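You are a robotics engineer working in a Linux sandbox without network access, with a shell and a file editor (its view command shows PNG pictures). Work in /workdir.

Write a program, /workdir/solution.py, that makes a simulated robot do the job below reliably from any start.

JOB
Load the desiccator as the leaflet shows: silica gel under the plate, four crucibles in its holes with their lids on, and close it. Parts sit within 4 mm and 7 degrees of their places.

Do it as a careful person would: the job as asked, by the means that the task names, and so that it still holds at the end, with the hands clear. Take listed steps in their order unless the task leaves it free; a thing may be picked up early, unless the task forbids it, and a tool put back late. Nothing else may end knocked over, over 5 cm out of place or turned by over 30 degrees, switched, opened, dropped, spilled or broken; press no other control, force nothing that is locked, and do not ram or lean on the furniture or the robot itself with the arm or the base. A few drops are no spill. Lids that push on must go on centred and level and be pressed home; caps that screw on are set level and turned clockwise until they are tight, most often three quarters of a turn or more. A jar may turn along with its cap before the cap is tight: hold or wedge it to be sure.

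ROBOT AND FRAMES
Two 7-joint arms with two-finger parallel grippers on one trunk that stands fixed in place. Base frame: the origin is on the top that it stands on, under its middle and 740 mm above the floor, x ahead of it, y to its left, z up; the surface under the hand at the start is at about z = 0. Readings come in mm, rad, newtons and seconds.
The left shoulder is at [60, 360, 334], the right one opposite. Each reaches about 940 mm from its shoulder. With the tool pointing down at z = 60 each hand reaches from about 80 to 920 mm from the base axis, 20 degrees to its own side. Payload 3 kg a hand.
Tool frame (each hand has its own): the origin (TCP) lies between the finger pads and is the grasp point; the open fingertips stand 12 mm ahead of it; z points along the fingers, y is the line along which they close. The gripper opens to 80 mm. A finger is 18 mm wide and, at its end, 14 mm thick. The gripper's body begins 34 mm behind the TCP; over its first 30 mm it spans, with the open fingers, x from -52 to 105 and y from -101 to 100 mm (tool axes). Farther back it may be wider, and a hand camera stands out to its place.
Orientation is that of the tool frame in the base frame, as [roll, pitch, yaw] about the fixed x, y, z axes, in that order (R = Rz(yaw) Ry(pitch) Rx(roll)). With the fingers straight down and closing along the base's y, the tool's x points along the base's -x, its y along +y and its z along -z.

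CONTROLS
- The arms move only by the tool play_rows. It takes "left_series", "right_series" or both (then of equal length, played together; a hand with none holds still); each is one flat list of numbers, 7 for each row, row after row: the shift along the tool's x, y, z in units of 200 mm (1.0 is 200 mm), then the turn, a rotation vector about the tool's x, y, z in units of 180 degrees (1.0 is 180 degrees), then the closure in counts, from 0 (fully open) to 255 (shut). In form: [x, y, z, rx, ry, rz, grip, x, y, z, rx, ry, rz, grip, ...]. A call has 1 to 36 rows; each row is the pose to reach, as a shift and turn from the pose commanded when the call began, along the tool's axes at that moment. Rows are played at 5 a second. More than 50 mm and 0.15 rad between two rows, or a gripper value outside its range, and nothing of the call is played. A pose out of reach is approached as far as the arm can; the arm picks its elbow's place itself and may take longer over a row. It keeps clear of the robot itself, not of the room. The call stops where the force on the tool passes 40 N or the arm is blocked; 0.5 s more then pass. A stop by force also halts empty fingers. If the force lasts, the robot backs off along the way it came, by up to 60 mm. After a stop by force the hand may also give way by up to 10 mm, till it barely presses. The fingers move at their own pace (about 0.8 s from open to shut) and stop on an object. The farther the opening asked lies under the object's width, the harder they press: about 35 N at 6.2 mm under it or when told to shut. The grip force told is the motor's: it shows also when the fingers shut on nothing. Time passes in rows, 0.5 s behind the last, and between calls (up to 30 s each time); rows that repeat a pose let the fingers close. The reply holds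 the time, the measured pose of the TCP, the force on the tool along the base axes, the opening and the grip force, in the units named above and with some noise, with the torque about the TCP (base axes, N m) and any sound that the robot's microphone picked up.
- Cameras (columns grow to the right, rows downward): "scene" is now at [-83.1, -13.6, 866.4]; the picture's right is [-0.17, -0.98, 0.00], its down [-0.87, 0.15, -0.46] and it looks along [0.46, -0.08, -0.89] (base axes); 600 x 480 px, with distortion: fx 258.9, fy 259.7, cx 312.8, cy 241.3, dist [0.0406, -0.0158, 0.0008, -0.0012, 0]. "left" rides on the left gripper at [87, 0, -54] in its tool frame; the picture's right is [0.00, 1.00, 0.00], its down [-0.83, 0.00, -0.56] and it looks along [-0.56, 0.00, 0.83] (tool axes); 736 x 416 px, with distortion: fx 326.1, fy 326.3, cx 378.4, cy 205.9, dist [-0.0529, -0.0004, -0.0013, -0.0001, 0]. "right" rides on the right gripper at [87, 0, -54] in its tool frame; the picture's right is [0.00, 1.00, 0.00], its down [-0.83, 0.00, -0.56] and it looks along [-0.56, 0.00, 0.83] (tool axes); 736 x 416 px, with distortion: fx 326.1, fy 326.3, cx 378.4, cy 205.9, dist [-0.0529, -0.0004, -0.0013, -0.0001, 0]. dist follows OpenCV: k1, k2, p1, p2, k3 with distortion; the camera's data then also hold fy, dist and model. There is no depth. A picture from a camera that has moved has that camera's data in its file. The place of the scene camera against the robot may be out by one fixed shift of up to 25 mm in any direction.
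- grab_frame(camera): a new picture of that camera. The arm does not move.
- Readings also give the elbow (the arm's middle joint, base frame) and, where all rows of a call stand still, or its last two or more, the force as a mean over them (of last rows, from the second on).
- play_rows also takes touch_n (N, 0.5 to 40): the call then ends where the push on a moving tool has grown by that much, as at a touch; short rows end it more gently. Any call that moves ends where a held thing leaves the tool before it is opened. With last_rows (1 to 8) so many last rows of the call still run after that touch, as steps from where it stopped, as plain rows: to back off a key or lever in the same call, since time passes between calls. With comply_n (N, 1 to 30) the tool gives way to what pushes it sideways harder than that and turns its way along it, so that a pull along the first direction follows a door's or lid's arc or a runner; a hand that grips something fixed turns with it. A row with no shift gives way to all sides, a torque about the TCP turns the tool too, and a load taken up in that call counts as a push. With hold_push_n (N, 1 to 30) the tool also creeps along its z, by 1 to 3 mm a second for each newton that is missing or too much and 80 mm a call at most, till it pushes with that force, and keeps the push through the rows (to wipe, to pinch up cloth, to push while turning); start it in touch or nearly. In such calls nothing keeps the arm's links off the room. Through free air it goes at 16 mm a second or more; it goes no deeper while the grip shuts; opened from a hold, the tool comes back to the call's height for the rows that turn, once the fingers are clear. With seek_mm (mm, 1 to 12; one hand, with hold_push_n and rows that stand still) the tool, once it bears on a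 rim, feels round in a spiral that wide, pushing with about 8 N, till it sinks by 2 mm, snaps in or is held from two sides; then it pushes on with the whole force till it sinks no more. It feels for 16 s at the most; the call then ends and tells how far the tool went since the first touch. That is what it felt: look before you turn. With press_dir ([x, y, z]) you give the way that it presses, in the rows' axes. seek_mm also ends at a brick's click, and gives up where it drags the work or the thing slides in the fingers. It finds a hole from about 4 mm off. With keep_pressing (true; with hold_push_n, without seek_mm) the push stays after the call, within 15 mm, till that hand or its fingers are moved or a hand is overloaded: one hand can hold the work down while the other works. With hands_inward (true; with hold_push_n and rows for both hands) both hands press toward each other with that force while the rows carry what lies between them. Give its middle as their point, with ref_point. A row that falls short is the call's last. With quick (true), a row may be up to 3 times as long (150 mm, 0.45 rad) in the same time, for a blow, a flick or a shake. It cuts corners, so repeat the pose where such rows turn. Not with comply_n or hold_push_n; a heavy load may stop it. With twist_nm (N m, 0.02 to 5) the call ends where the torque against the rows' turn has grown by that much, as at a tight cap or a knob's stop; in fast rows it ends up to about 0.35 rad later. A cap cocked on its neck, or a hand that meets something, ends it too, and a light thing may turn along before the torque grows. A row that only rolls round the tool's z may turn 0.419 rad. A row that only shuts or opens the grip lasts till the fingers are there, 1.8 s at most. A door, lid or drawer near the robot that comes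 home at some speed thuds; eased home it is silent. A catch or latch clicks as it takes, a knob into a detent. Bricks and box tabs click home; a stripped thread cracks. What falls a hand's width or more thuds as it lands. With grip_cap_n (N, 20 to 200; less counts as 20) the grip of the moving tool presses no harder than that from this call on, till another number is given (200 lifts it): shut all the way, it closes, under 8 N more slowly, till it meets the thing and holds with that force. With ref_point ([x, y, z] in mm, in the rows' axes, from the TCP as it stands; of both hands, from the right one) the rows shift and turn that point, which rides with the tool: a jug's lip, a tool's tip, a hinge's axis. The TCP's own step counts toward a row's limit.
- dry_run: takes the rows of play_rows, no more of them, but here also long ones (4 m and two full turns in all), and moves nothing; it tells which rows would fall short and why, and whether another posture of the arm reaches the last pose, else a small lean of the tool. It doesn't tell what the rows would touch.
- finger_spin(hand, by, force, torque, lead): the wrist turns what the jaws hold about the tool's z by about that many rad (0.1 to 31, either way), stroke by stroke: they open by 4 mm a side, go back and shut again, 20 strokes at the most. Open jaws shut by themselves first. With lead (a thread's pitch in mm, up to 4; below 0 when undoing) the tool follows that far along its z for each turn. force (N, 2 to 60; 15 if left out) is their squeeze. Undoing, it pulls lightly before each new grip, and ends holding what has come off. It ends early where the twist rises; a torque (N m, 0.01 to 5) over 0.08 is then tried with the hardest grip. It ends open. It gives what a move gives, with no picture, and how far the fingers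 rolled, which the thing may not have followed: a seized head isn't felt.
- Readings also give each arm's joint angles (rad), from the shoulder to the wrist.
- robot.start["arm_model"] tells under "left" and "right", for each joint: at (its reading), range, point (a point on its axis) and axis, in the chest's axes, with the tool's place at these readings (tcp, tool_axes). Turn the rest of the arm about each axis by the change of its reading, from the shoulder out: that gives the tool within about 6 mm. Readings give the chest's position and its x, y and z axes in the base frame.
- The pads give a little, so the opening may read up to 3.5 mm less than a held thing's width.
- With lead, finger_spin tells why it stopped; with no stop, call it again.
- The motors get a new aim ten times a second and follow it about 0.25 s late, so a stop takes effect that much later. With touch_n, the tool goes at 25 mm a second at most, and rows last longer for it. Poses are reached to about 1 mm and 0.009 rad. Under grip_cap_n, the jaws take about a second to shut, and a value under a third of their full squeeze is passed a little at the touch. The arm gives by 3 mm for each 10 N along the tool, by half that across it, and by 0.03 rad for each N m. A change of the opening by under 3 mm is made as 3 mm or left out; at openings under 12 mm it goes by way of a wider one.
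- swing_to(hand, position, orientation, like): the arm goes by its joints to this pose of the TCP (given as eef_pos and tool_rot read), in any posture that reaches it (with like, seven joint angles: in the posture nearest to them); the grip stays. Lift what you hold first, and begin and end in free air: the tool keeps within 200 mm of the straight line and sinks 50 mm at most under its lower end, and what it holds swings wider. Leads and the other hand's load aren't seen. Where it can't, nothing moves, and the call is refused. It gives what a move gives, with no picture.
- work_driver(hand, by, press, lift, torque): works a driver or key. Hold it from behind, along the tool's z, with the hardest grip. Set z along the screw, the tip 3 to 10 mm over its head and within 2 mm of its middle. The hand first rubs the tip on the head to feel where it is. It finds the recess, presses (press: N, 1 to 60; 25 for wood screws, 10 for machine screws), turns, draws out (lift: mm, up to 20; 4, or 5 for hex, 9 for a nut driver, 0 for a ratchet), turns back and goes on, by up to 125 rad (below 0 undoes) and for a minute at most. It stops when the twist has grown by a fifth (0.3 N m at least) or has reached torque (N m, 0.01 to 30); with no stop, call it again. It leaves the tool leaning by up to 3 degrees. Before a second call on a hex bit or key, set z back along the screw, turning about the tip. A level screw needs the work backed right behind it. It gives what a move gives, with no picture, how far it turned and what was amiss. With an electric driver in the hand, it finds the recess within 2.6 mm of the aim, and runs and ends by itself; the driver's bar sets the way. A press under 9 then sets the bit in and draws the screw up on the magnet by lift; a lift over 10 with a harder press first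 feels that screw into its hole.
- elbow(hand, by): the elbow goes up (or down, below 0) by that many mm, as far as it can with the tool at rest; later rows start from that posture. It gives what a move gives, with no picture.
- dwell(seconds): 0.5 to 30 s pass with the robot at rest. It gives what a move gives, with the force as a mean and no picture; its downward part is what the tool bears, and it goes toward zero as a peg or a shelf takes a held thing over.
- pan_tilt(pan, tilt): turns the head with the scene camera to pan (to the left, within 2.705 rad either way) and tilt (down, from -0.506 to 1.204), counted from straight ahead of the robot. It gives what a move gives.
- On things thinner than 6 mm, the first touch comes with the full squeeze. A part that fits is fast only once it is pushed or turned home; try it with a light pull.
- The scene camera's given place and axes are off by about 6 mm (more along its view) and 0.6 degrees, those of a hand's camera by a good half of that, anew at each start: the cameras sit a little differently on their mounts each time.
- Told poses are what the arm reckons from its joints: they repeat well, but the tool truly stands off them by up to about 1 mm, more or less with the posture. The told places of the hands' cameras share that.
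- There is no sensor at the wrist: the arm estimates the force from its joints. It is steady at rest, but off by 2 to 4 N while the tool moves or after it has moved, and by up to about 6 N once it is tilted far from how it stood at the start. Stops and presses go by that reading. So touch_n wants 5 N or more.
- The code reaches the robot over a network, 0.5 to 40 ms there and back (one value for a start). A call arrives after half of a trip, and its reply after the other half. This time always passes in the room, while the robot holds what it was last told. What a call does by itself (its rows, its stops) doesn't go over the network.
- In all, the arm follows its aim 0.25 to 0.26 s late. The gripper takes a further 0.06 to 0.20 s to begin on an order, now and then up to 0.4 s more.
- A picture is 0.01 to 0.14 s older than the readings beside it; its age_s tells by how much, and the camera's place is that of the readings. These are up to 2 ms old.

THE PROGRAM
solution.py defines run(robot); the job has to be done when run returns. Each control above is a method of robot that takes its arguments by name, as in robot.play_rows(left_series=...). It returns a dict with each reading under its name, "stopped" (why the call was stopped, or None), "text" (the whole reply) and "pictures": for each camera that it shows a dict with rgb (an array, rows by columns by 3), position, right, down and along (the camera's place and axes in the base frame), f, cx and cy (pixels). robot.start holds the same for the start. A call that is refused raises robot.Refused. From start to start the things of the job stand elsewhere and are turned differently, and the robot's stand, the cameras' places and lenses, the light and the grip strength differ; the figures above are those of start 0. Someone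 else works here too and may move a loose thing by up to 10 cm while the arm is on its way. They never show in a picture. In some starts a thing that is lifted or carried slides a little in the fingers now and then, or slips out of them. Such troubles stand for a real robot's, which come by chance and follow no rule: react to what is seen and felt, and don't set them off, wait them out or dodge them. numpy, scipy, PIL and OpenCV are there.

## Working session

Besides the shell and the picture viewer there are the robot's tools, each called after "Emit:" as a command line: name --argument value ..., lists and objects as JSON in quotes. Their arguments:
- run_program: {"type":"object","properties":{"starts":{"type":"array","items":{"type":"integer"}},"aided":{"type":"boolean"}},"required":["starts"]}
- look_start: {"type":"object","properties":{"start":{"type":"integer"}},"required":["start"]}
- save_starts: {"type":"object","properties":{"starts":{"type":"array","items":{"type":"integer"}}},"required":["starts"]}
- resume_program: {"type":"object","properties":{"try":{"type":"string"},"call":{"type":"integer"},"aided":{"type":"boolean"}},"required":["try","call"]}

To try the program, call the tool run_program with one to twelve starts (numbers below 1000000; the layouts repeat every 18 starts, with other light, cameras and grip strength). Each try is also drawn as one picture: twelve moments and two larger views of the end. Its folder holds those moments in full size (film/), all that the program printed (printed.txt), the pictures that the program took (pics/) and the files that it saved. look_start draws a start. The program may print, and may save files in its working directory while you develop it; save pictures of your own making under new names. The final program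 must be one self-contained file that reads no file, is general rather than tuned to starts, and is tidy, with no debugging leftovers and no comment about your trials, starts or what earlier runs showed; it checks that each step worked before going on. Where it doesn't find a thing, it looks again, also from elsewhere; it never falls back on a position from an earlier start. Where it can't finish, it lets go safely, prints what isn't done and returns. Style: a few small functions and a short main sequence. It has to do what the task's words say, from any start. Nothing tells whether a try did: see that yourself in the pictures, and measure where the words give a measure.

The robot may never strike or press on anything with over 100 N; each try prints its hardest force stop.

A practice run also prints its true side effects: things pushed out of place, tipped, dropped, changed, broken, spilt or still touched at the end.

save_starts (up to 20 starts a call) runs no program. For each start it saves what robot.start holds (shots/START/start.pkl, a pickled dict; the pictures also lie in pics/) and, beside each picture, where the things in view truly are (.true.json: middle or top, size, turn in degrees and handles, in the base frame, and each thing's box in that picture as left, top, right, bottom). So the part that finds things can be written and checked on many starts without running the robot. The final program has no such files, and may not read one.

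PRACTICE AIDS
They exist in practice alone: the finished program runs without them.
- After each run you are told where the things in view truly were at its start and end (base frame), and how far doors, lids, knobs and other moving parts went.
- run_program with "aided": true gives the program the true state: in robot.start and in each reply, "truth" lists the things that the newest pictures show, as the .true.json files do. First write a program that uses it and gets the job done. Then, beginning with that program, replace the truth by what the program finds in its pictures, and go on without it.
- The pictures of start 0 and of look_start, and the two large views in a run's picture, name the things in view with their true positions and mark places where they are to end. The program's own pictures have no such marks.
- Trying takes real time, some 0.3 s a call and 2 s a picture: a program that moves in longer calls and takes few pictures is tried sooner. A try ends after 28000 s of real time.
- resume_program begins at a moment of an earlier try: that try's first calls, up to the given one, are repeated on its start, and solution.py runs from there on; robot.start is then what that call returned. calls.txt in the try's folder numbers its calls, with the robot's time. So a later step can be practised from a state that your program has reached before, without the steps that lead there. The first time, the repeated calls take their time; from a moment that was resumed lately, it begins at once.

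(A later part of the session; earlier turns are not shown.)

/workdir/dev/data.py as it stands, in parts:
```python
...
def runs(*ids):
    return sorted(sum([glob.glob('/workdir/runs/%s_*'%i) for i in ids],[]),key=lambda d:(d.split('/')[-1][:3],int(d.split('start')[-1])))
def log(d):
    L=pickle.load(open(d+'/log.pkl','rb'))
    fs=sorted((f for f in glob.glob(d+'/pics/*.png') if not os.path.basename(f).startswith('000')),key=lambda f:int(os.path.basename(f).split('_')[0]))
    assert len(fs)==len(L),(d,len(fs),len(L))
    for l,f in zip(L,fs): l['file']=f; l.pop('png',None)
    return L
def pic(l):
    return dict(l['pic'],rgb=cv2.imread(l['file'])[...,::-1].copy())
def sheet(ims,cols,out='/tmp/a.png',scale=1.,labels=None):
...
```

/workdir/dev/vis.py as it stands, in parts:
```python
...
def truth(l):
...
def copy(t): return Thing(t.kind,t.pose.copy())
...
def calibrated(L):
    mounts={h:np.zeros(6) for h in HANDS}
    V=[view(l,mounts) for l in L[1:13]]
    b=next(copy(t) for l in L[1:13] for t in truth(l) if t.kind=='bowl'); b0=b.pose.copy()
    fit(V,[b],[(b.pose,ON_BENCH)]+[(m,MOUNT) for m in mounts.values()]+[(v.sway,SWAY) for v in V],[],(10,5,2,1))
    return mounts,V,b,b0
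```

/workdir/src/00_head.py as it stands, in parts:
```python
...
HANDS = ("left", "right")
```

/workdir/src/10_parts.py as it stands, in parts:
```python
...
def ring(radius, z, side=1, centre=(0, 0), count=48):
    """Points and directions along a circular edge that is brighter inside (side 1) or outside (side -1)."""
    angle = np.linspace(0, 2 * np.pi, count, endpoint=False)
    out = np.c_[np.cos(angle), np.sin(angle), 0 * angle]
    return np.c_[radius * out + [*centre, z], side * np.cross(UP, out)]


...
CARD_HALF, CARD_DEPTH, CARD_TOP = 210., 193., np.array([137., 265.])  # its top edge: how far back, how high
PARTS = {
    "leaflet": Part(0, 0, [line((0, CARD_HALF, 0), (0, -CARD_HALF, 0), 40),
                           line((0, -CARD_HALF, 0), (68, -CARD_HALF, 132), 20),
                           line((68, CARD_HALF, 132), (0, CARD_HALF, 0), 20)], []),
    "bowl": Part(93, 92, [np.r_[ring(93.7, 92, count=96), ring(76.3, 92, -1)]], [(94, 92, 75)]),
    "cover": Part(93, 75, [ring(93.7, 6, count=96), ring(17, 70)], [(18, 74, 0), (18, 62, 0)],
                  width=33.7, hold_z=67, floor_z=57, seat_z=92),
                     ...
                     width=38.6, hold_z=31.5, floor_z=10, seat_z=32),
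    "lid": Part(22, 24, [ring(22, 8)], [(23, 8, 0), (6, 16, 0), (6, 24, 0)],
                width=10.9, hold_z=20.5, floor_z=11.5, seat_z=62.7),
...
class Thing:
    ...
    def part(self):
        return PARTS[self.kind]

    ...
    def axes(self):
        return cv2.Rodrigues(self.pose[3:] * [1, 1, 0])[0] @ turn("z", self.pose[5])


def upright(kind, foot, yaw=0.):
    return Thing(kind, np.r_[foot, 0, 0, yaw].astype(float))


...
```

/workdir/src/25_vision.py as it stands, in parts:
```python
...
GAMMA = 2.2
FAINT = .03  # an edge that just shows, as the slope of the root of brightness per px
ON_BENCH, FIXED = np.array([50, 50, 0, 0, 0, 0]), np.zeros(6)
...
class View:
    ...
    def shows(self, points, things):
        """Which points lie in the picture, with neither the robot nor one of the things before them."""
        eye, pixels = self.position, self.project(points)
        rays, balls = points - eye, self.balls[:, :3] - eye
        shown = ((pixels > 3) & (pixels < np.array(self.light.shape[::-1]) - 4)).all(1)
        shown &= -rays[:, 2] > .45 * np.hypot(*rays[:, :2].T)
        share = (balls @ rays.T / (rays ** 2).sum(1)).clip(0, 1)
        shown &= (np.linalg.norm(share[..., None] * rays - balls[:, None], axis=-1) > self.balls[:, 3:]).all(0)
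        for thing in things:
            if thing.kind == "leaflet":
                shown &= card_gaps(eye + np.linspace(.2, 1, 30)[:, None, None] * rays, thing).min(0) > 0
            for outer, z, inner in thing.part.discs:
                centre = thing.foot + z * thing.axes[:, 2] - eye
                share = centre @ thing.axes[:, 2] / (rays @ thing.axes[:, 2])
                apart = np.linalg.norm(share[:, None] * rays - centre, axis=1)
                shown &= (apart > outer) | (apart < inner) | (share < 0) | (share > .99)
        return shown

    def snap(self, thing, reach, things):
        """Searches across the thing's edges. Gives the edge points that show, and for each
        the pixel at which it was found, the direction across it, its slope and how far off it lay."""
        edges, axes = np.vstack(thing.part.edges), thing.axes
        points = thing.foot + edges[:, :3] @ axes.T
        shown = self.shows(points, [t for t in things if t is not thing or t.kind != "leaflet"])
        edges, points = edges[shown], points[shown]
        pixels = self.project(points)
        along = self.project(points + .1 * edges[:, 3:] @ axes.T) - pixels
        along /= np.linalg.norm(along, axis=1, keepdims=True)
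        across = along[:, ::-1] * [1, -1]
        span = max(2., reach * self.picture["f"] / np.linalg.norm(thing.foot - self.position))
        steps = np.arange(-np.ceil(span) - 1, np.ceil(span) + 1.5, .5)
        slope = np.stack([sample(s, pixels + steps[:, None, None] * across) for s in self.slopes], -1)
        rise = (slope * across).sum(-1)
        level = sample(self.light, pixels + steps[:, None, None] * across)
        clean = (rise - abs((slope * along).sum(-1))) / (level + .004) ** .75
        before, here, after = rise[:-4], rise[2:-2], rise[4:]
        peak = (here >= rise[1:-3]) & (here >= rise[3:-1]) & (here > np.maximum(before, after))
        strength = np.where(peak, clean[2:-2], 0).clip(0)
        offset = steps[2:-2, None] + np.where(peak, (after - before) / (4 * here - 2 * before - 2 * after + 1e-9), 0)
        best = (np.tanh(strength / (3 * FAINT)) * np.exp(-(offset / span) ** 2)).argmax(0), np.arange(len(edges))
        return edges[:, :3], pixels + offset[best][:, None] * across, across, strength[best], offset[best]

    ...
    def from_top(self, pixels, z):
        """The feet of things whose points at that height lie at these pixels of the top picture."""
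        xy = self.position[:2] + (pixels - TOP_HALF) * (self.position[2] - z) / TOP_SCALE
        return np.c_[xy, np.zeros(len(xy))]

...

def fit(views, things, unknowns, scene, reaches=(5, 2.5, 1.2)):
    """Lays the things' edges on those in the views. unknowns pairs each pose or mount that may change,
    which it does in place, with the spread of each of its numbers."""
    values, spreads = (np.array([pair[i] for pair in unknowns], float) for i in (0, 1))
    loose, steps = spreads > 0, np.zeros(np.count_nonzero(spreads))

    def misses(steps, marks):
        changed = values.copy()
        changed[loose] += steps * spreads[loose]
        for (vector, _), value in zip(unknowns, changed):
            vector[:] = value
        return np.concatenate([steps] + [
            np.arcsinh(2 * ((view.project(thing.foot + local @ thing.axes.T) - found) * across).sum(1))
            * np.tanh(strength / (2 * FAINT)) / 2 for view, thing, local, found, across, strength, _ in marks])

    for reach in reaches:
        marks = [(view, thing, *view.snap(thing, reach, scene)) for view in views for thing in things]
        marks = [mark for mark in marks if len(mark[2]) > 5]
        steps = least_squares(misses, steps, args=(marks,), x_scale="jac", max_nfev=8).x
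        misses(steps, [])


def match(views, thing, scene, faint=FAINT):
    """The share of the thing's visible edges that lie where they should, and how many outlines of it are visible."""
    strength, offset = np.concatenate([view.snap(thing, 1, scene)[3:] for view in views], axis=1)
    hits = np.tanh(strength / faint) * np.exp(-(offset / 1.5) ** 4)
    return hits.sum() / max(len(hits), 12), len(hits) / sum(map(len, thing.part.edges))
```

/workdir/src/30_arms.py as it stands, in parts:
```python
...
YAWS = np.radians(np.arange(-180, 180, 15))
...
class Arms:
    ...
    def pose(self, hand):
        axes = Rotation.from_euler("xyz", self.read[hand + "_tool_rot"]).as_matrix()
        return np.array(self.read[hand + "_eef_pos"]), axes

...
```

```bash
cd /workdir; python - <<'EOF'
s=open('src/10_parts.py').read()
s=s.replace("ring(17, 70)]","ring(17, 69.5)]")
open('src/10_parts.py','w').write(s)
s=open('src/25_vision.py').read()
s=s.replace('''

def fit(views''','''
    def leaflet_guesses(self):
        """Leaflets that would have a bottom corner at an end of one of the long straight edges in this picture."""
        guesses = []
        for ends in cv2.createLineSegmentDetector().detect(np.uint8(self.top * 60))[0].reshape(-1, 2, 2):
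            a, b = self.from_top(ends, 0)
            length = np.linalg.norm(b - a)
            if length > 80 and self.shows(np.array([a, b]) * .9 + np.array([b, a]) * .1, []).all():
                way = (b - a) / length
                guesses += [upright("leaflet", foot, np.arctan2(way[0], -way[1]) + flip)
                            for foot in (a + CARD_HALF * way, b - CARD_HALF * way) for flip in (0, np.pi)]
        return guesses


def fit(views''')
s+='''
def find_leaflet(views):
    def evidence(view, leaflet):
        share, outlines = match([view], leaflet, [], STRONG)
        return (share - .55) * outlines

    best = []
    for view in views:
        for leaflet in sorted(view.leaflet_guesses(), key=lambda guess: -evidence(view, guess))[:8]:
            fit([view], [leaflet], [(leaflet.pose, [20, 20, 0, 0, 0, .05])], [], (12, 5, 2))
            best.append((evidence(view, leaflet), leaflet))
    return sorted(best, key=lambda entry: -entry[0])

'''
s=s.replace("FAINT = .03","FAINT, STRONG = .03, .1")
open('src/25_vision.py','w').write(s)
EOF
cat > /tmp/t4.py <<'EOF'
import sys,time; sys.path.insert(0,'/workdir/dev')
from vis import *
for d in runs('012','014','016'):
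    L=log(d); mounts={h:np.zeros(6) for h in HANDS}; t0=time.time()
    V=[view(l,mounts) for l in L[1:7]]
    T=next(t for l in L[1:7] for t in truth(l) if t.kind=='leaflet')
    B=find_leaflet(V)
    err=lambda t:np.r_[(t.foot-T.foot)[:2],np.degrees((t.pose[5]-T.pose[5]+np.pi)%(2*np.pi)-np.pi)]
    wrong=next((e for e,t in B if np.linalg.norm(err(t))>25),-1)
    print(d[-11:],'%.2f'%B[0][0],err(B[0][1]),'wrong %.2f'%wrong,'%.1fs'%(time.time()-t0))
EOF
OMP_NUM_THREADS=1 python /tmp/t4.py
```

```text
/012_start0 0.32 [ 3.58 -2.38  0.33] wrong 0.19 1.1s
/012_start2 0.21 [ 713.46 -228.26   92.87] wrong 0.21 1.0s
/012_start4 0.37 [ 5.24 -1.28  0.2 ] wrong 0.19 1.0s
/012_start5 0.30 [ 2.8  -6.15  0.05] wrong 0.19 1.0s
/012_start6 0.31 [-0.47 -2.   -0.29] wrong 0.19 1.1sTraceback (most recent call last):
  File "/tmp/t4.py", line 6, in <module>
    T=next(t for l in L[1:7] for t in truth(l) if t.kind=='leaflet')
StopIteration
```

```bash
cd /workdir; sed -i 's/for l in L\[1:7\] for t in truth/for l in L[::-1] for t in truth/' /tmp/t4.py; OMP_NUM_THREADS=1 python /tmp/t4.py | tail -n +6;  python -c "
import sys; sys.path.insert(0,'dev')
from data import *
L=log('runs/016_start20'); M=log('runs/014_start7')
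sheet([pic(l)['rgb'] for l in L[1:7]+M[1:7]],3,'/tmp/a.png',.7)
"
```

```text
/012_start7 0.21 [ 0.97 -0.28 -0.39] wrong 0.15 1.1s
/014_start1 0.35 [ 3.3  -3.86 -0.11] wrong 0.19 1.0s
/014_start2 0.21 [ 712.46 -221.57   92.89] wrong 0.21 1.0s
/014_start3 0.31 [2.37 1.07 0.12] wrong 0.19 1.0s
/014_start7 0.32 [ 0.12  2.53 -0.11] wrong 0.16 1.1s
/014_start9 0.32 [-0.18  3.67 -0.51] wrong 0.16 1.0s
014_start10 0.35 [ 0.53 -3.32  0.57] wrong 0.12 1.1s
014_start11 0.26 [ 5.21 -2.12  0.62] wrong 0.22 1.1s
014_start12 0.32 [-6.42 -4.3   0.04] wrong 0.14 1.0s
014_start13 0.32 [ 2.84 -2.54 -0.06] wrong 0.16 1.0s
014_start14 0.31 [-0.41 -0.2  -0.18] wrong 0.17 1.0s
014_start15 0.28 [12.05 -8.45 -0.12] wrong 0.16 1.0s
014_start16 0.36 [-3.5   3.75  0.58] wrong 0.19 1.0s
016_start19 0.29 [-1.85  2.81 -0.12] wrong 0.18 1.0s
016_start20 0.26 [ 1.53 -3.   -0.61] wrong 0.21 0.9s
016_start29 0.30 [-0.23 -9.41  0.61] wrong 0.19 1.0s
016_start30 0.35 [ 8.53 -0.06 -0.39] wrong 0.16 1.0s
016_start33 0.29 [ 6.99 -5.69  0.06] wrong 0.16 1.0s
016_start35 0.29 [ 1.96 -5.09  0.18] wrong 0.17 1.0s
```

View /tmp/a.png

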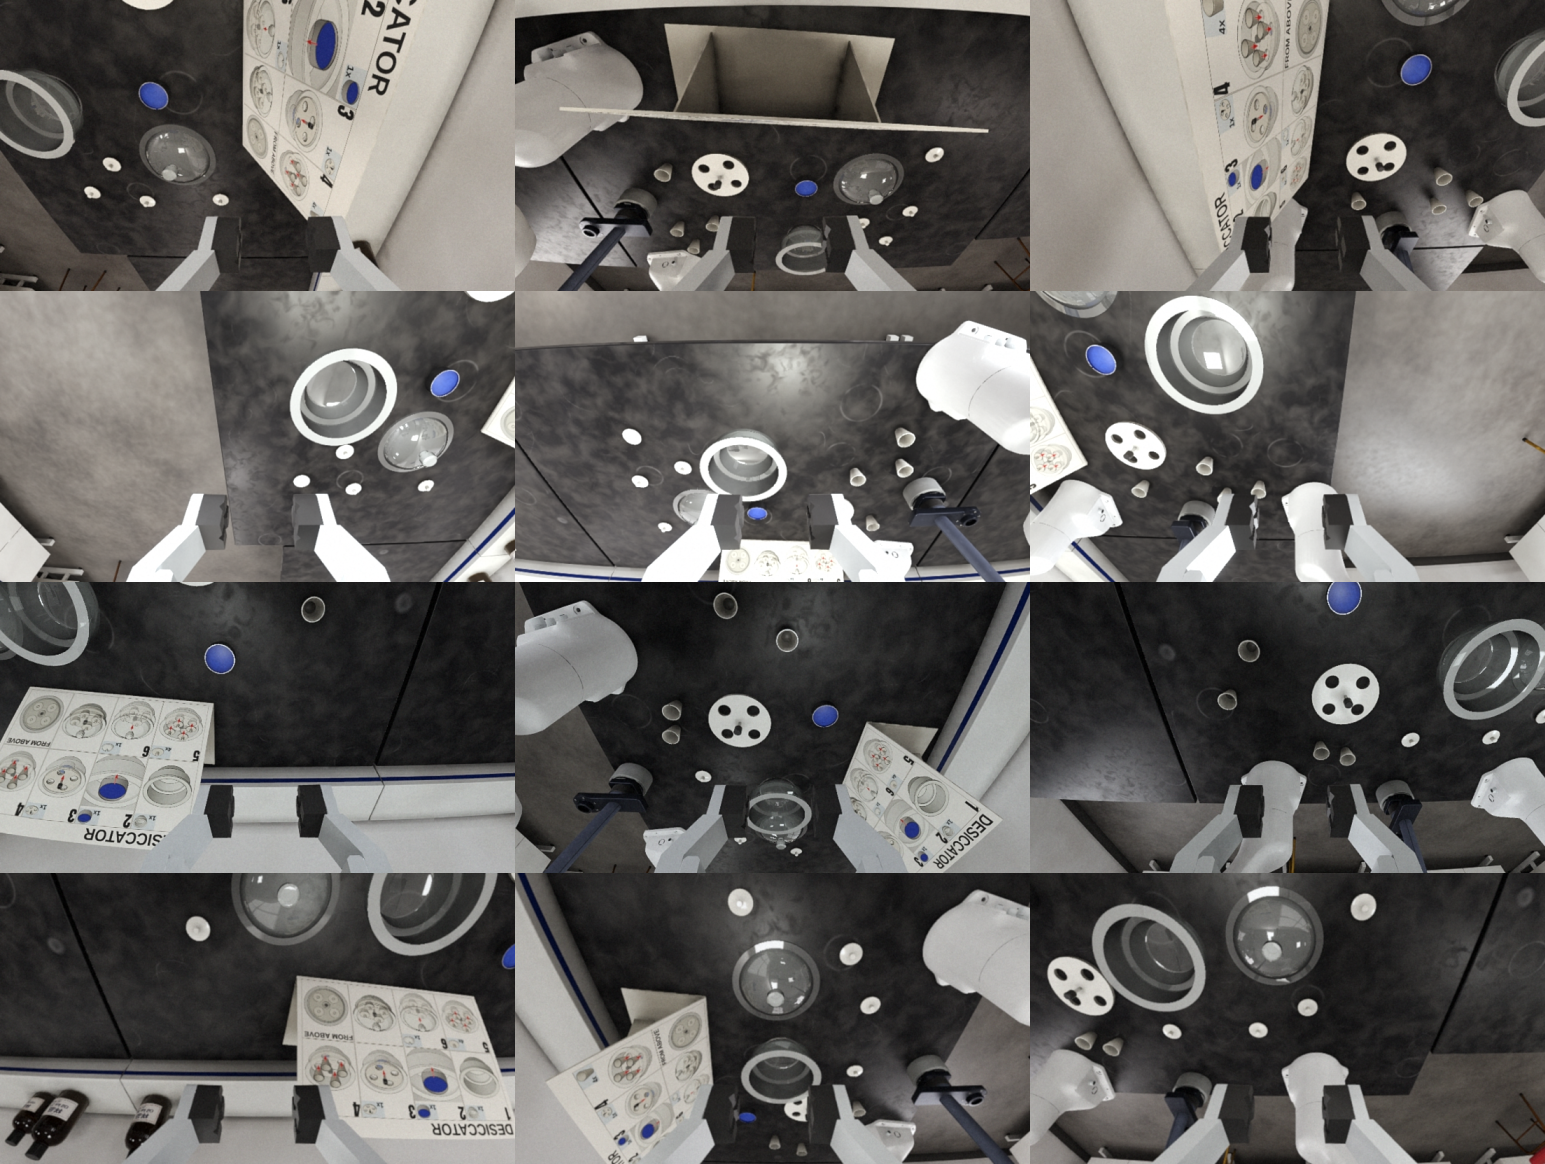

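```bash
cd /workdir; python - <<'EOF'
s=open('src/25_vision.py').read()
s=s.replace("rays, thing).min(0) > 0","rays, thing).min(0) > -2")
s=s.replace("""self.shows(points, [t for t in things if t is not thing or t.kind != "leaflet"])""","self.shows(points, {*things, thing})")
s=s.replace("strength[best], offset[best]","strength[best], offset[best] / span")
s=s.replace("its slope and how far off it lay.","its slope and how much of the reach it took.")
a=s.index("def match(")
s=s[:a]+'''def match(views, thing, scene, faint=FAINT, reach=1.):
    """The share of the thing's visible edges that lie where they should, and how many outlines of it are visible."""
    strength, offset = np.concatenate([view.snap(thing, reach, scene)[3:] for view in views], axis=1)
    hits = np.tanh(strength / faint) * np.exp(-(offset / .8) ** 4)
    return hits.sum() / max(len(hits), 12), len(hits) / sum(map(len, thing.part.edges))


def find_leaflet(views):
    def evidence(views, leaflet):
        share, outlines = match(views, leaflet, [], STRONG, 12)
        return (share - .6) * outlines

    best = []
    for view in views:
        for leaflet in sorted(view.leaflet_guesses(), key=lambda guess: -evidence([view], guess))[:8]:
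            fit([view], [leaflet], [(leaflet.pose, [20, 20, 0, 0, 0, .05])], [], (12, 5, 2))
            best.append((evidence(views, leaflet), leaflet))
    return sorted(best, key=lambda entry: -entry[0])


def candidates(views, kind, scene):
    tried, out = [], []
    for view in views:
        for thing in view.guesses(kind, scene):
            if all(np.linalg.norm(thing.foot - foot) > 8 for foot in tried):
                tried.append(thing.foot.copy())
                if kind == "plate":
                    thing.pose[5] = max(YAWS[:12] / 2, key=lambda yaw: match([view], upright(kind, thing.foot, yaw), scene, STRONG, 3))
                fit([view], [thing], [(thing.pose, [50, 50, 0, 0, 0, kind == "plate"])], scene, (4, 2))
                one = match([view], thing, scene, STRONG, 1)
                if one[0] > .4:
                    fit(views, [thing], [(thing.pose, [50, 50, 0, 0, 0, kind == "plate"])], scene, (4, 2))
                    out.append((match(views, thing, scene, STRONG, 3), one, thing))
    return out, len(tried)

'''
open('src/25_vision.py','w').write(s)
EOF
echo 'YAWS = np.radians(np.arange(-180, 180, 15))' >> dev/vis.py
OMP_NUM_THREADS=1 python /tmp/t4.py | awk '{printf "%s | ", $0} NR%2==0 {print ""}'
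cat > /tmp/t5.py <<'EOF'
import sys,time; sys.path.insert(0,'/workdir/dev')
from vis import *
from multiprocessing import Pool
def one(d):
    L=log(d); mounts,V,b,b0=calibrated(L); V=V[:6]; t0=time.time()
    T=[]
    for l in L[:13][::-1]:
        T+=[t for t in truth(l) if all(np.linalg.norm(t.foot-u.foot)>5 for u in T)]
    scene=[find_leaflet(V)[0][1]]; s=d[-11:]
    for kind in list(PARTS)[1:]:
        C,n=candidates(V,kind,scene); K=[t for t in T if t.kind==kind]
        good=[max(((m,np.linalg.norm(c.foot-t.foot)) for m,o,c in C if np.linalg.norm(c.foot-t.foot)<6),default=((0,0),0)) for t in K]
        bad=sorted([(m,c.foot[:2].round()) for m,o,c in C if all(np.linalg.norm(c.foot-t.foot)>25 for t in K)],key=lambda e:-(e[0][0]-.4)*min(e[0][1],1.5))[:1]
        g=min(good); s+=' %s%d %.2f/%.1f e%.0f'%(kind[:2],len(K),*g[0],max(x[1] for x in good))+''.join(' (%.2f/%.1f)'%m for m,_ in bad)
        scene+=K
    return s+' %.0fs'%(time.time()-t0)
with Pool(2) as p: print('\n'.join(p.map(one,runs('014','016'))))
EOF
OMP_NUM_THREADS=1 python /tmp/t5.py
```

```text
/012_start0 0.95 [3.03 0.3  0.31] wrong 0.03 1.2s | /012_start2 0.24 [-4.46  7.35 -0.55] wrong 0.08 1.1s | 
/012_start4 0.78 [-1.83  2.03  0.13] wrong 0.01 1.1s | /012_start5 0.88 [0.62 0.09 0.12] wrong 0.08 1.2s | 
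/012_start6 0.83 [-0.47 -2.   -0.29] wrong 0.03 1.2s | /012_start7 0.82 [ 0.25  2.51 -0.13] wrong 0.08 1.3s | 
/014_start1 0.68 [ 3.3  -3.86 -0.11] wrong 0.07 1.2s | /014_start2 0.83 [-2.49 -2.06 -0.52] wrong 0.05 1.1s | 
/014_start3 1.19 [ 0.63 -0.81 -0.01] wrong 0.06 1.2s | /014_start7 0.81 [ 0.12  2.53 -0.11] wrong 0.08 1.2s | 
/014_start9 0.96 [ 4.18  2.06 -0.31] wrong 0.04 1.1s | 014_start10 0.74 [-4.36 -1.33  0.56] wrong 0.04 1.2s | 
014_start11 1.02 [ 5.29 -2.1   0.08] wrong 0.10 1.1s | 014_start12 0.31 [ 5.11 -1.41  0.2 ] wrong 0.10 1.1s | 
014_start13 0.98 [-1.54 -2.25 -0.  ] wrong 0.06 1.1s | 014_start14 0.79 [-0.41 -0.2  -0.18] wrong 0.04 1.2s | 
014_start15 0.18 [-0.11 -3.49  0.52] wrong 0.03 1.2s | 014_start16 0.57 [-0.03 -4.12  0.5 ] wrong 0.07 1.1s | 
016_start19 0.83 [ 3.58  5.85 -0.78] wrong 0.11 1.1s | 016_start20 0.60 [ 1.22 -2.97 -0.62] wrong 0.08 1.0s | 
016_start29 0.81 [-0.23 -9.41  0.61] wrong 0.11 1.1s | 016_start30 0.43 [ 8.53 -0.06 -0.39] wrong 0.13 1.2s | 
016_start33 1.40 [ 5.02 -1.7   0.12] wrong 0.11 1.2s | 016_start35 0.91 [ 3.85  1.44 -0.06] wrong 0.14 1.1s | 
/014_start1 bo1 0.98/4.2 e0 co1 0.83/2.8 e1 pl1 0.99/4.9 e1 ti1 0.71/4.0 e2 (0.35/1.2) cr4 0.66/3.7 e2 (0.28/2.0) li4 0.99/2.1 e1 (0.53/1.4) 19s
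/014_start2 bo1 0.98/4.0 e1 co1 0.92/2.8 e1 pl1 0.97/3.2 e1 (0.16/1.9) ti1 0.90/6.0 e1 (0.44/1.1) cr4 0.54/3.7 e1 li4 0.97/3.8 e1 (0.56/1.3) 19s
/014_start3 bo1 0.94/3.1 e0 co1 0.88/2.4 e1 pl1 0.99/4.2 e0 ti1 0.87/3.0 e1 (0.50/0.7) cr4 0.58/4.0 e1 li4 0.97/3.8 e1 (0.58/1.2) 18s
/014_start7 bo1 0.97/4.5 e2 co1 0.79/3.1 e3 (0.13/3.7) pl1 1.00/3.3 e1 ti1 0.86/3.5 e2 (0.62/0.6) cr4 0.62/3.4 e1 li4 0.96/3.0 e2 (0.53/1.5) 22s
/014_start9 bo1 0.89/4.4 e1 co1 0.82/2.6 e2 (0.18/3.6) pl1 1.00/4.8 e0 (0.13/2.0) ti1 0.66/4.0 e2 (0.53/0.5) cr4 0.50/4.0 e1 (0.27/2.0) li4 0.98/3.8 e3 (0.49/1.5) 19s
014_start10 bo1 0.94/3.7 e1 co1 0.84/2.6 e2 pl1 1.00/4.6 e1 (0.27/3.1) ti1 0.86/3.8 e2 (0.40/0.6) cr4 0.52/3.8 e2 (0.31/2.0) li4 0.98/2.9 e3 (0.58/1.2) 23s
014_start11 bo1 0.94/3.8 e1 co1 0.85/2.5 e1 (0.07/2.2) pl1 1.00/5.2 e1 (0.24/3.7) ti1 0.89/4.0 e1 (0.44/1.2) cr4 0.77/3.0 e1 (0.29/2.0) li4 1.00/2.2 e2 (0.49/2.3) 22s
014_start12 bo1 0.97/3.4 e1 co1 0.79/2.2 e2 (0.49/0.3) pl1 0.98/5.7 e1 (0.15/1.8) ti1 0.80/3.7 e1 (0.40/1.3) cr4 0.48/4.0 e1 li4 0.99/2.7 e2 (0.53/1.2) 20s
014_start13 bo1 0.92/4.4 e0 co1 0.78/2.9 e1 pl1 0.99/4.6 e1 (0.11/4.0) ti1 0.78/3.2 e2 (0.46/0.5) cr4 0.55/4.0 e2 (0.25/2.2) li4 0.85/2.9 e2 (0.58/1.1) 22s
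014_start14 bo1 0.98/3.8 e1 co1 0.83/2.3 e1 pl1 1.00/5.5 e0 ti1 0.67/4.0 e0 (0.41/0.7) cr4 0.62/3.9 e1 (0.31/2.0) li4 0.94/3.4 e1 (0.65/1.1) 18s
014_start15 bo1 0.91/3.2 e1 co1 0.81/2.4 e1 pl1 0.99/4.6 e1 ti1 0.50/4.0 e1 (0.57/0.5) cr4 0.57/4.0 e1 li4 0.99/3.1 e1 (0.63/1.1) 16s
014_start16 bo1 0.95/3.6 e1 co1 0.83/2.5 e2 (0.04/2.0) pl1 0.94/3.6 e0 ti1 0.68/4.0 e1 (0.56/0.3) cr4 0.66/3.0 e1 li4 0.95/3.1 e2 (0.58/1.1) 21s
016_start19 bo1 0.95/4.6 e0 co1 0.83/3.5 e1 (0.17/3.7) pl1 1.00/4.9 e1 ti1 0.49/3.7 e5 (0.30/0.9) cr4 0.58/3.0 e1 li4 0.99/2.9 e2 (0.58/1.4) 19s
016_start20 bo1 0.98/4.6 e1 co1 0.91/3.1 e1 (0.12/3.4) pl1 0.98/3.2 e1 (0.17/1.6) ti1 0.92/5.9 e1 (0.31/1.0) cr4 0.52/4.0 e1 (0.23/2.8) li4 0.96/3.8 e1 (0.63/1.0) 26s
016_start29 bo1 0.93/4.4 e1 co1 0.84/3.3 e1 pl1 1.00/5.7 e1 ti1 0.70/3.7 e1 (0.48/0.6) cr4 0.66/3.0 e2 li4 0.96/3.4 e1 (0.56/1.2) 25s
016_start30 bo1 0.96/4.2 e1 co1 0.87/3.0 e1 (0.15/3.2) pl1 0.99/5.8 e1 ti1 0.77/3.3 e0 (0.58/0.5) cr4 0.51/4.0 e2 (0.25/2.5) li4 0.97/2.9 e1 (0.58/1.1) 25s
016_start33 bo1 0.91/3.8 e1 co1 0.87/2.7 e1 (0.47/0.4) pl1 0.99/5.4 e0 ti1 0.64/3.9 e1 (0.33/1.1) cr4 0.62/4.0 e1 (0.07/5.2) li4 0.98/2.9 e1 (0.51/2.3) 18s
016_start35 bo1 1.00/4.5 e1 co1 0.92/2.1 e1 (0.11/3.8) pl1 0.99/4.9 e1 (0.17/1.6) ti1 0.80/3.7 e0 (0.51/1.0) cr4 0.65/3.0 e1 li4 0.96/3.8 e1 (0.62/1.0) 28s
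```

```bash
cd /workdir; cat > dev/held.py <<'EOF'
import sys,time,pickle; sys.path.insert(0,'/workdir/dev')
from vis import *
from multiprocessing import Pool
LOOSE=np.array([3,3,3,.07,.07,.05])
def one(d):
    L=log(d); mounts,V,b,b0=calibrated(L); R=[]; rng=np.random.default_rng(0)
    for l in L[13:]:
        tag,*kind=l['tag'].split()
        if tag not in ('above','inspect','check'): continue
        v=view(l,mounts); T=truth(l); p=np.array(l['read'][l['hand']+'_eef_pos']); ax=Rotation.from_euler('xyz',l['read'][l['hand']+'_tool_rot']).as_matrix()
        B=[t for t in T if t.kind=='bowl']
        if not B: continue
        bowl=B[0]; b=copy(bowl); S=[t for t in T if t.kind!='leaflet']
        fit([v],[b],[(b.pose,np.array([20,20,.7,0,0,0]))],[t for t in S if t is not bowl]); off=b.foot-bowl.foot
        R.append((tag,'bowl/'+kind[0],*(off@ax),0,0,*match([v],b,[t for t in S if t is not bowl])))
        for t in S:
            if t.foot[2]>2 and t.t['tilt']<=1:
                held=tag!='check' and t.foot[2]>120
                if not held and (tag=='check')!=(t.kind==kind[0]) : continue
                if not held and tag!='check' and (kind[0],t.kind) not in (('crucible','plate'),('lid','crucible')): continue
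                x=copy(t); x.pose[:3]+=off+rng.normal(0,.7,3); O=[u for u in S if u is not t]
                if match([v],x,O)[1]<.2: continue
                fit([v],[x],[(x.pose,LOOSE if held or tag=='check' else LOOSE*[1,1,.1,.1,.1,1])],O,(4,2,1))
                R.append((tag,('held ' if held else 'in ')+t.kind,*((x.foot+x.axes[:,2]*t.part.height/2-off-t.t['centre'])@ax),*(np.degrees(x.axes[:,2]@ax)[:2]),*match([v],x,O)))
    return R
with Pool(2) as p: R=sum(p.map(one,runs(*sys.argv[1:])),[])
for k in sorted({r[:2] for r in R},key=lambda k:k[::-1]):
    a=np.array([r[2:] for r in R if r[:2]==k]); m=np.median(a,0)
    print('%-8s %-14s %3d'%(*k,len(a)),'med',m[:5].round(1),'sd',a[:,:5].std(0).round(1),'q %.2f %.2f vis %.2f'%(m[5],a[:,5].min(),m[6]))
EOF
OMP_NUM_THREADS=1 python dev/held.py 012 014 016
```

```text
above    bowl/cover       4 med [-0.3  0.3  0.1  0.   0. ] sd [0.3 1.  0.2 0.  0. ] q 0.86 0.84 vis 0.88
check    bowl/cover      13 med [-0.1 -0.1 -0.5  0.   0. ] sd [0.9 0.7 0.6 0.  0. ] q 0.81 0.58 vis 0.85
inspect  bowl/cover      13 med [-0.2 -0.1 -0.1  0.   0. ] sd [0.7 0.9 0.3 0.  0. ] q 0.80 0.77 vis 0.88
above    bowl/crucible   22 med [-0.1 -0.1 -0.2  0.   0. ] sd [0.8 0.8 0.3 0.  0. ] q 0.91 0.84 vis 0.85
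check    bowl/crucible   82 med [-0. -0.  0.  0.  0.] sd [0.7 0.7 0.3 0.  0. ] q 0.91 0.81 vis 0.89
inspect  bowl/crucible   82 med [ 0.  0. -0.  0.  0.] sd [0.7 0.8 0.3 0.  0. ] q 0.89 0.80 vis 0.72
above    bowl/lid        19 med [-0.1 -0.2 -0.1  0.   0. ] sd [0.6 0.6 0.4 0.  0. ] q 0.92 0.88 vis 0.88
check    bowl/lid        65 med [0.1 0.  0.1 0.  0. ] sd [0.7 0.7 0.3 0.  0. ] q 0.92 0.76 vis 0.88
inspect  bowl/lid        65 med [ 0.1 -0.  -0.   0.   0. ] sd [0.8 0.7 0.3 0.  0. ] q 0.92 0.80 vis 0.72
above    bowl/plate       6 med [-0.3 -0.   0.   0.   0. ] sd [0.4 0.8 0.1 0.  0. ] q 0.94 0.90 vis 0.19
check    bowl/plate      23 med [-0.2  0.   0.1  0.   0. ] sd [0.6 0.9 0.3 0.  0. ] q 0.90 0.86 vis 0.88
inspect  bowl/plate      25 med [-0.3 -0.  -0.   0.   0. ] sd [0.6 0.9 0.2 0.  0. ] q 0.98 0.94 vis 0.22
above    bowl/tin         6 med [-0.1  0.2 -0.1  0.   0. ] sd [0.8 0.8 0.3 0.  0. ] q 0.98 0.96 vis 0.73
check    bowl/tin        23 med [-0.1  0.2 -0.   0.   0. ] sd [0.6 0.8 0.3 0.  0. ] q 0.97 0.90 vis 0.90
inspect  bowl/tin        25 med [0.  0.1 0.1 0.  0. ] sd [0.6 0.8 0.3 0.  0. ] q 0.97 0.91 vis 0.63
above    held cover       4 med [-1.4  0.1 -0.1 -0.9 -0. ] sd [0.3 0.4 0.3 0.1 0.2] q 0.96 0.94 vis 0.50
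inspect  held cover      13 med [-1.3 -0.1  0.  -0.8 -0. ] sd [0.4 0.5 0.4 0.2 0.2] q 0.96 0.92 vis 0.51
above    held crucible   18 med [ 0.8 -0.4 -0.   1.  -0. ] sd [0.9 0.6 0.5 0.6 0.8] q 0.81 0.56 vis 0.77
inspect  held crucible   76 med [ 0.8 -0.  -0.3  1.  -0. ] sd [0.7 0.6 0.4 0.6 0.7] q 0.82 0.56 vis 0.76
above    held lid        19 med [ 0.4 -0.   0.6  3.   0.1] sd [0.8 0.6 1.1 0.7 0.8] q 0.96 0.65 vis 0.54
inspect  held lid        64 med [0.2 0.  0.7 2.1 0.1] sd [0.5 0.4 0.4 1.7 1. ] q 0.77 0.44 vis 0.54
above    held plate       6 med [-0.2  0.  -0.1  0.1 -0. ] sd [0.4 0.6 0.3 0.2 0.1] q 0.88 0.85 vis 0.76
inspect  held plate      23 med [-0.1  0.   0.   0.  -0. ] sd [0.5 0.4 0.3 0.2 0.2] q 0.86 0.82 vis 0.77
above    held tin         6 med [-0.3 -0.1 -0.8  0.4 -0. ] sd [0.4 0.4 0.2 0.1 0.2] q 0.82 0.57 vis 0.59
inspect  held tin        23 med [-0.3 -0.2 -0.8  0.3 -0.1] sd [0.4 0.4 0.3 0.2 0.2] q 0.92 0.65 vis 0.75
check    in cover        13 med [-1.3  0.3  1.6 -0.3  0.1] sd [0.7 0.7 0.7 0.4 0.3] q 0.86 0.67 vis 0.68
above    in crucible     37 med [ 0.2  0.1 -0.2  0.1 -0. ] sd [0.9 0.8 0.6 0.2 0.2] q 0.86 0.21 vis 1.00
check    in crucible    160 med [ 0.8 -0.2 -2.7  0.7 -0. ] sd [0.6 0.6 0.6 0.9 0.6] q 0.97 0.81 vis 1.00
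inspect  in crucible    168 med [ 0.5 -0.  -0.7  0.2  0. ] sd [0.9 0.8 0.6 0.2 0.2] q 0.89 0.15 vis 1.00
check    in lid         110 med [ 0.  -0.   0.5  0.7 -0.1] sd [0.5 0.4 0.5 0.6 0.5] q 0.97 0.76 vis 1.00
above    in plate        20 med [-0.2  0.   0.2 -0.3  0. ] sd [0.4 0.4 0.4 0.3 0.2] q 0.95 0.74 vis 0.78
check    in plate        22 med [-0.   0.1  0.7  0.2 -0. ] sd [0.4 0.5 0.1 0.2 0.2] q 0.97 0.94 vis 0.92
inspect  in plate        80 med [-0.3 -0.   0.2 -0.1 -0. ] sd [0.4 0.4 0.3 0.2 0.2] q 0.89 0.69 vis 0.71
check    in tin          23 med [ 0.5 -0.1 -2.3  0.6 -0. ] sd [0.4 0.5 0.3 0.2 0.3] q 1.00 0.75 vis 1.00
```

```bash
cd /workdir; cat > dev/tune.py <<'EOF'
import sys,time,pickle,os; sys.path.insert(0,'/workdir/dev')
from vis import *
import dataclasses
from multiprocessing import Pool
LOOSE=np.array([3,3,3,.07,.07,0])
kind=sys.argv[1]; variants=[eval(a) for a in sys.argv[2:]]
def one(d):
    L=log(d); mounts,V,b,b0=calibrated(L); R=[]; rng=np.random.default_rng(0)
    for l in L[13:]:
        tag,*k=l['tag'].split()
        if tag not in ('above','inspect','check','high','low') or k[0]!=kind: continue
        v=view(l,mounts); T=truth(l); p=np.array(l['read'][l['hand']+'_eef_pos']); ax=Rotation.from_euler('xyz',l['read'][l['hand']+'_tool_rot']).as_matrix()
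        B=[t for t in T if t.kind=='bowl']; S=[t for t in T if t.kind!='leaflet']; off=0
        if ax[2,2]>-.99: continue
        if tag not in('high','low'):
            if not B: continue
            bowl=B[0]; b=copy(bowl)
            fit([v],[b],[(b.pose,np.array([20,20,.7,0,0,0]))],[t for t in S if t is not bowl]); off=b.foot-bowl.foot
        for t in S:
            if t.kind!=kind or t.t['tilt']>1: continue
            if not {'high':np.hypot(*(t.foot-p)[:2])<9,'low':np.hypot(*(t.foot-p)[:2])<9,'check':t.foot[2]>2}.get(tag,t.foot[2]>120): continue
            for i,e in enumerate(variants):
                PARTS[kind]=dataclasses.replace(PARTS[kind],edges=e)
                x=copy(t); x.pose[:3]+=off+rng.normal(0,.7,3); O=[u for u in S if u is not t]
                if match([v],x,O)[1]<.2: continue
                fit([v],[x],[(x.pose,LOOSE)],O,(4,2,1))
                R.append((i,tag,*((x.foot-off-t.foot)@ax),*(np.degrees(x.axes[:,2]@ax)[:2]),*match([v],x,O)))
    return R
with Pool(2) as p: R=sum(p.map(one,runs('014','016')),[])
for k in sorted({r[:2] for r in R}):
    a=np.array([r[2:] for r in R if r[:2]==k]); m=np.median(a,0)
    print('%d %-8s %3d'%(*k,len(a)),'med',m[:5].round(1),'sd',a[:,:5].std(0).round(1),'q %.2f %.2f'%(m[5],a[:,5].min()))
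EOF
export OMP_NUM_THREADS=1
python dev/tune.py lid "[ring(22,7.3)]" "[ring(22,7.3),ring(4.2,24,count=16)]"
python dev/tune.py crucible "[ring(19.3,37),ring(17.5,37,-1)]" "[ring(19.3,36.3),ring(17.4,36.6,-1)]"
python dev/tune.py cover "[ring(93.7,6,count=96),ring(17,71)]" "[ring(93.7,5,count=96),ring(17,71)]"
python dev/tune.py tin "[ring(28.7,23)]"
```

```text
0 above     10 med [-0.2  0.3 -0.1  2.8  0.1] sd [0.4 0.4 0.5 1.3 0.4] q 0.82 0.65
0 check     80 med [-0.1 -0.  -0.2  0.8 -0.1] sd [0.5 0.4 0.4 0.6 0.6] q 0.97 0.76
0 high      55 med [-0.4  0.  -0.1  0.4 -0. ] sd [0.7 0.8 0.3 0.3 0.2] q 1.00 1.00
0 inspect   25 med [-0.1  0.  -0.   1.7  0.3] sd [0.5 0.4 0.5 1.7 0.9] q 0.69 0.00
0 low       55 med [-0.3 -0.1 -0.4  0.2  0. ] sd [0.8 0.8 0.3 0.6 0.3] q 1.00 0.95
1 above      7 med [-0.1  0.2 -0.2  3.2  0.5] sd [0.4 0.4 0.4 0.5 0.2] q 0.78 0.62
1 check     80 med [-0.1 -0.1 -0.4  0.6  0.1] sd [0.5 0.5 0.4 1.  1.2] q 0.83 0.61
1 high      55 med [-0.6  0.   0.1  0.8  0. ] sd [0.8 0.8 0.4 0.3 0.3] q 0.89 0.80
1 inspect   22 med [-0.1  0.1 -0.2  2.4  0.3] sd [0.5 0.5 0.4 2.2 0.8] q 0.65 0.17
1 low       55 med [-0.3 -0.1 -0.4  0.3  0. ] sd [0.8 0.8 0.3 0.5 0.2] q 0.82 0.76
0 above     18 med [ 1.1 -0.3 -0.5  1.2  0.1] sd [1.2 0.8 0.7 0.5 0.8] q 0.81 0.48
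0 check    121 med [ 1.  -0.2 -4.1  1.2 -0.2] sd [0.7 0.7 0.7 0.8 0.7] q 0.97 0.81
0 high      68 med [ 1.2 -0.1 -3.1  1.2  0. ] sd [0.7 0.7 0.5 0.4 0.3] q 0.99 0.91
0 inspect   58 med [ 0.7 -0.1 -0.6  1.2 -0. ] sd [0.9 0.7 0.4 0.7 0.7] q 0.82 0.57
0 low       66 med [ 1.8 -0.1 -1.6  0.5 -0. ] sd [0.7 0.7 0.4 0.4 0.3] q 0.97 0.82
1 above     18 med [ 1.7 -0.3 -1.4  1.2  0.2] sd [1.2 0.6 0.6 0.7 0.7] q 0.90 0.79
1 check    121 med [ 0.9 -0.2 -5.   1.4 -0.1] sd [0.8 0.7 0.7 0.7 0.7] q 0.97 0.81
1 high      68 med [ 1.1 -0.1 -3.8  1.4  0. ] sd [0.7 0.7 0.5 0.4 0.3] q 0.99 0.91
1 inspect   58 med [ 1.4 -0.  -1.3  1.2 -0.2] sd [1.2 0.7 0.5 0.8 0.8] q 0.91 0.78
1 low       66 med [ 1.8 -0.1 -2.3  0.9 -0. ] sd [0.7 0.7 0.4 0.3 0.3] q 0.94 0.83
0 above      4 med [-0.4  0.2  0.1 -0.1  0. ] sd [0.2 0.4 0.3 0.1 0.2] q 0.97 0.93
0 check     10 med [-0.8  0.2  1.8  0.   0.1] sd [0.5 0.6 0.6 0.1 0.2] q 0.86 0.80
0 high      10 med [-0.5 -0.1 -0.  -0.   0.1] sd [0.8 1.2 0.3 0.1 0.1] q 0.99 0.98
0 inspect   10 med [-0.3  0.   0.3 -0.1 -0. ] sd [0.3 0.5 0.3 0.2 0.2] q 0.96 0.91
0 low       10 med [-0.4 -0.2  0.  -0.2 -0.1] sd [0.7 1.3 0.5 0.2 0.2] q 1.00 0.98
1 above      4 med [-0.1  0.3 -0.8  0.3  0. ] sd [0.2 0.4 0.3 0.1 0.2] q 0.96 0.89
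1 check     10 med [-0.6  0.3  1.1  0.3  0.1] sd [0.5 0.6 0.7 0.2 0.2] q 0.85 0.77
1 high      10 med [-0.4 -0.1 -0.9  0.2  0.1] sd [0.8 1.2 0.3 0.1 0.1] q 0.99 0.98
1 inspect   10 med [ 0.1  0.2 -0.4  0.4 -0.1] sd [0.4 0.5 0.4 0.2 0.2] q 0.95 0.69
1 low       10 med [-0.2 -0.2 -0.8  0.1 -0. ] sd [0.7 1.3 0.5 0.2 0.2] q 1.00 0.98
0 above      6 med [ 0.4 -0.1 -1.2  0.4 -0. ] sd [0.4 0.4 0.2 0.2 0.2] q 0.82 0.56
0 check     18 med [ 0.9 -0.  -4.   1.  -0. ] sd [0.4 0.5 0.3 0.2 0.3] q 1.00 0.75
0 high      20 med [ 0.8  0.2 -3.7  0.4  0. ] sd [0.8 0.7 0.4 0.2 0.2] q 1.00 1.00
0 inspect   18 med [ 0.4 -0.1 -1.2  0.3 -0.1] sd [0.3 0.4 0.3 0.2 0.2] q 0.93 0.65
0 low       19 med [ 0.2  0.3 -1.7  0.3 -0.1] sd [0.7 0.7 0.2 0.2 0.2] q 1.00 0.98
```

```bash
cd /workdir; sed -i 's/\[ring(22, 8)\], \[(23, 8, 0)/[ring(22, 7.3)], [(23, 7, 0)/; s/ring(17, 69.5)/ring(17, 71)/' src/10_parts.py
export OMP_NUM_THREADS=1
python dev/tune.py lid "[ring(22,7.3)]" "[ring(22,7.3),ring(4.5,24,count=16)]"
python dev/tune.py crucible "[ring(19.8,37),ring(18,37,-1)]" "[ring(19.8,37),ring(18.1,37.5,-1)]" "[ring(19.9,37.3)]"
python dev/tune.py tin "[ring(29.35,23)]"
```

```text
0 above     19 med [-0.3  0.2 -0.1  3.   0. ] sd [0.4 0.6 0.5 1.3 0.6] q 0.95 0.65
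0 check     80 med [-0.1 -0.  -0.2  0.8 -0.1] sd [0.5 0.4 0.4 0.6 0.6] q 0.97 0.76
0 high      55 med [-0.4  0.  -0.1  0.4 -0. ] sd [0.7 0.8 0.3 0.3 0.2] q 1.00 1.00
0 inspect   51 med [-0.3 -0.   0.1  2.   0.2] sd [0.6 0.4 0.5 1.8 0.9] q 0.76 0.42
0 low       55 med [-0.3 -0.1 -0.4  0.2  0. ] sd [0.8 0.8 0.3 0.6 0.3] q 1.00 0.95
1 above     19 med [-0.2  0.1  0.   2.9  0.1] sd [0.4 0.6 0.4 0.7 0.3] q 0.86 0.62
1 check     80 med [-0.1 -0.  -0.2  0.8  0. ] sd [0.5 0.5 0.4 0.9 1.2] q 0.84 0.61
1 high      55 med [-0.6  0.   0.2  0.9  0. ] sd [0.8 0.8 0.4 0.3 0.3] q 0.90 0.79
1 inspect   51 med [-0.1 -0.   0.1  2.2  0.2] sd [0.6 0.5 0.4 2.  1. ] q 0.74 0.47
1 low       55 med [-0.4 -0.1 -0.3  0.5  0. ] sd [0.8 0.8 0.3 0.5 0.2] q 0.84 0.77
0 above     18 med [-0.1 -0.2  0.3  0.7  0.1] sd [0.9 0.7 0.6 0.6 0.7] q 0.79 0.55
0 check    121 med [ 0.1  0.  -0.3  0.2 -0. ] sd [0.6 0.5 0.4 0.9 0.6] q 0.97 0.81
0 high      68 med [-0.3 -0.1  0.7  0.6  0.1] sd [0.7 0.7 0.4 0.3 0.3] q 0.99 0.91
0 inspect   58 med [-0.3 -0.   0.1  0.7 -0. ] sd [0.9 0.7 0.5 0.6 0.7] q 0.81 0.54
0 low       66 med [-0.1 -0.1  0.4  0.3 -0. ] sd [0.7 0.8 0.4 0.3 0.2] q 0.97 0.81
1 above     18 med [-0.7 -0.1  0.8  1.1  0. ] sd [1.1 0.6 0.5 0.5 0.7] q 0.78 0.55
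1 check    121 med [-0.2  0.   0.4  0.2 -0. ] sd [0.6 0.5 0.4 0.7 0.6] q 0.96 0.80
1 high      68 med [-0.5 -0.1  1.2  0.7  0. ] sd [0.7 0.7 0.4 0.3 0.3] q 0.98 0.90
1 inspect   58 med [-1.   0.   0.8  1.1 -0.1] sd [0.7 0.6 0.4 0.5 0.7] q 0.79 0.52
1 low       66 med [-0.5 -0.   0.7  0.6 -0. ] sd [0.7 0.8 0.4 0.3 0.3] q 0.95 0.80
2 above     18 med [-0.2 -0.1  0.9  0.9 -0.1] sd [0.7 1.1 0.9 1.1 1.1] q 0.73 0.38
2 check    121 med [ 0.1  0.1  0.6  0.5 -0.2] sd [0.7 0.6 0.8 1.3 0.8] q 0.95 0.64
2 high      68 med [-0.6 -0.1  1.2  0.8  0.1] sd [0.7 0.7 0.4 0.4 0.3] q 1.00 0.94
2 inspect   58 med [-0.5  0.   0.8  1.  -0. ] sd [0.8 0.8 0.6 0.6 1. ] q 0.75 0.24
2 low       66 med [-0.9  0.   1.4  0.3  0. ] sd [0.7 0.8 0.4 0.5 0.3] q 0.97 0.81
0 above      6 med [-1.3 -0.1 -0.2  0.3  0. ] sd [0.4 0.4 0.3 0.1 0.2] q 0.81 0.56
0 check     18 med [-0.5  0.  -0.2  0.4 -0.1] sd [0.4 0.5 0.3 0.2 0.3] q 1.00 0.75
0 high      20 med [-0.9  0.2 -0.2  0.1  0. ] sd [0.8 0.8 0.4 0.2 0.2] q 1.00 1.00
0 inspect   18 med [-1.4 -0.1 -0.1  0.3 -0.1] sd [0.3 0.4 0.3 0.2 0.2] q 0.92 0.66
0 low       19 med [-1.7  0.2  0.   0.3 -0.1] sd [0.7 0.7 0.2 0.2 0.2] q 1.00 0.98
```

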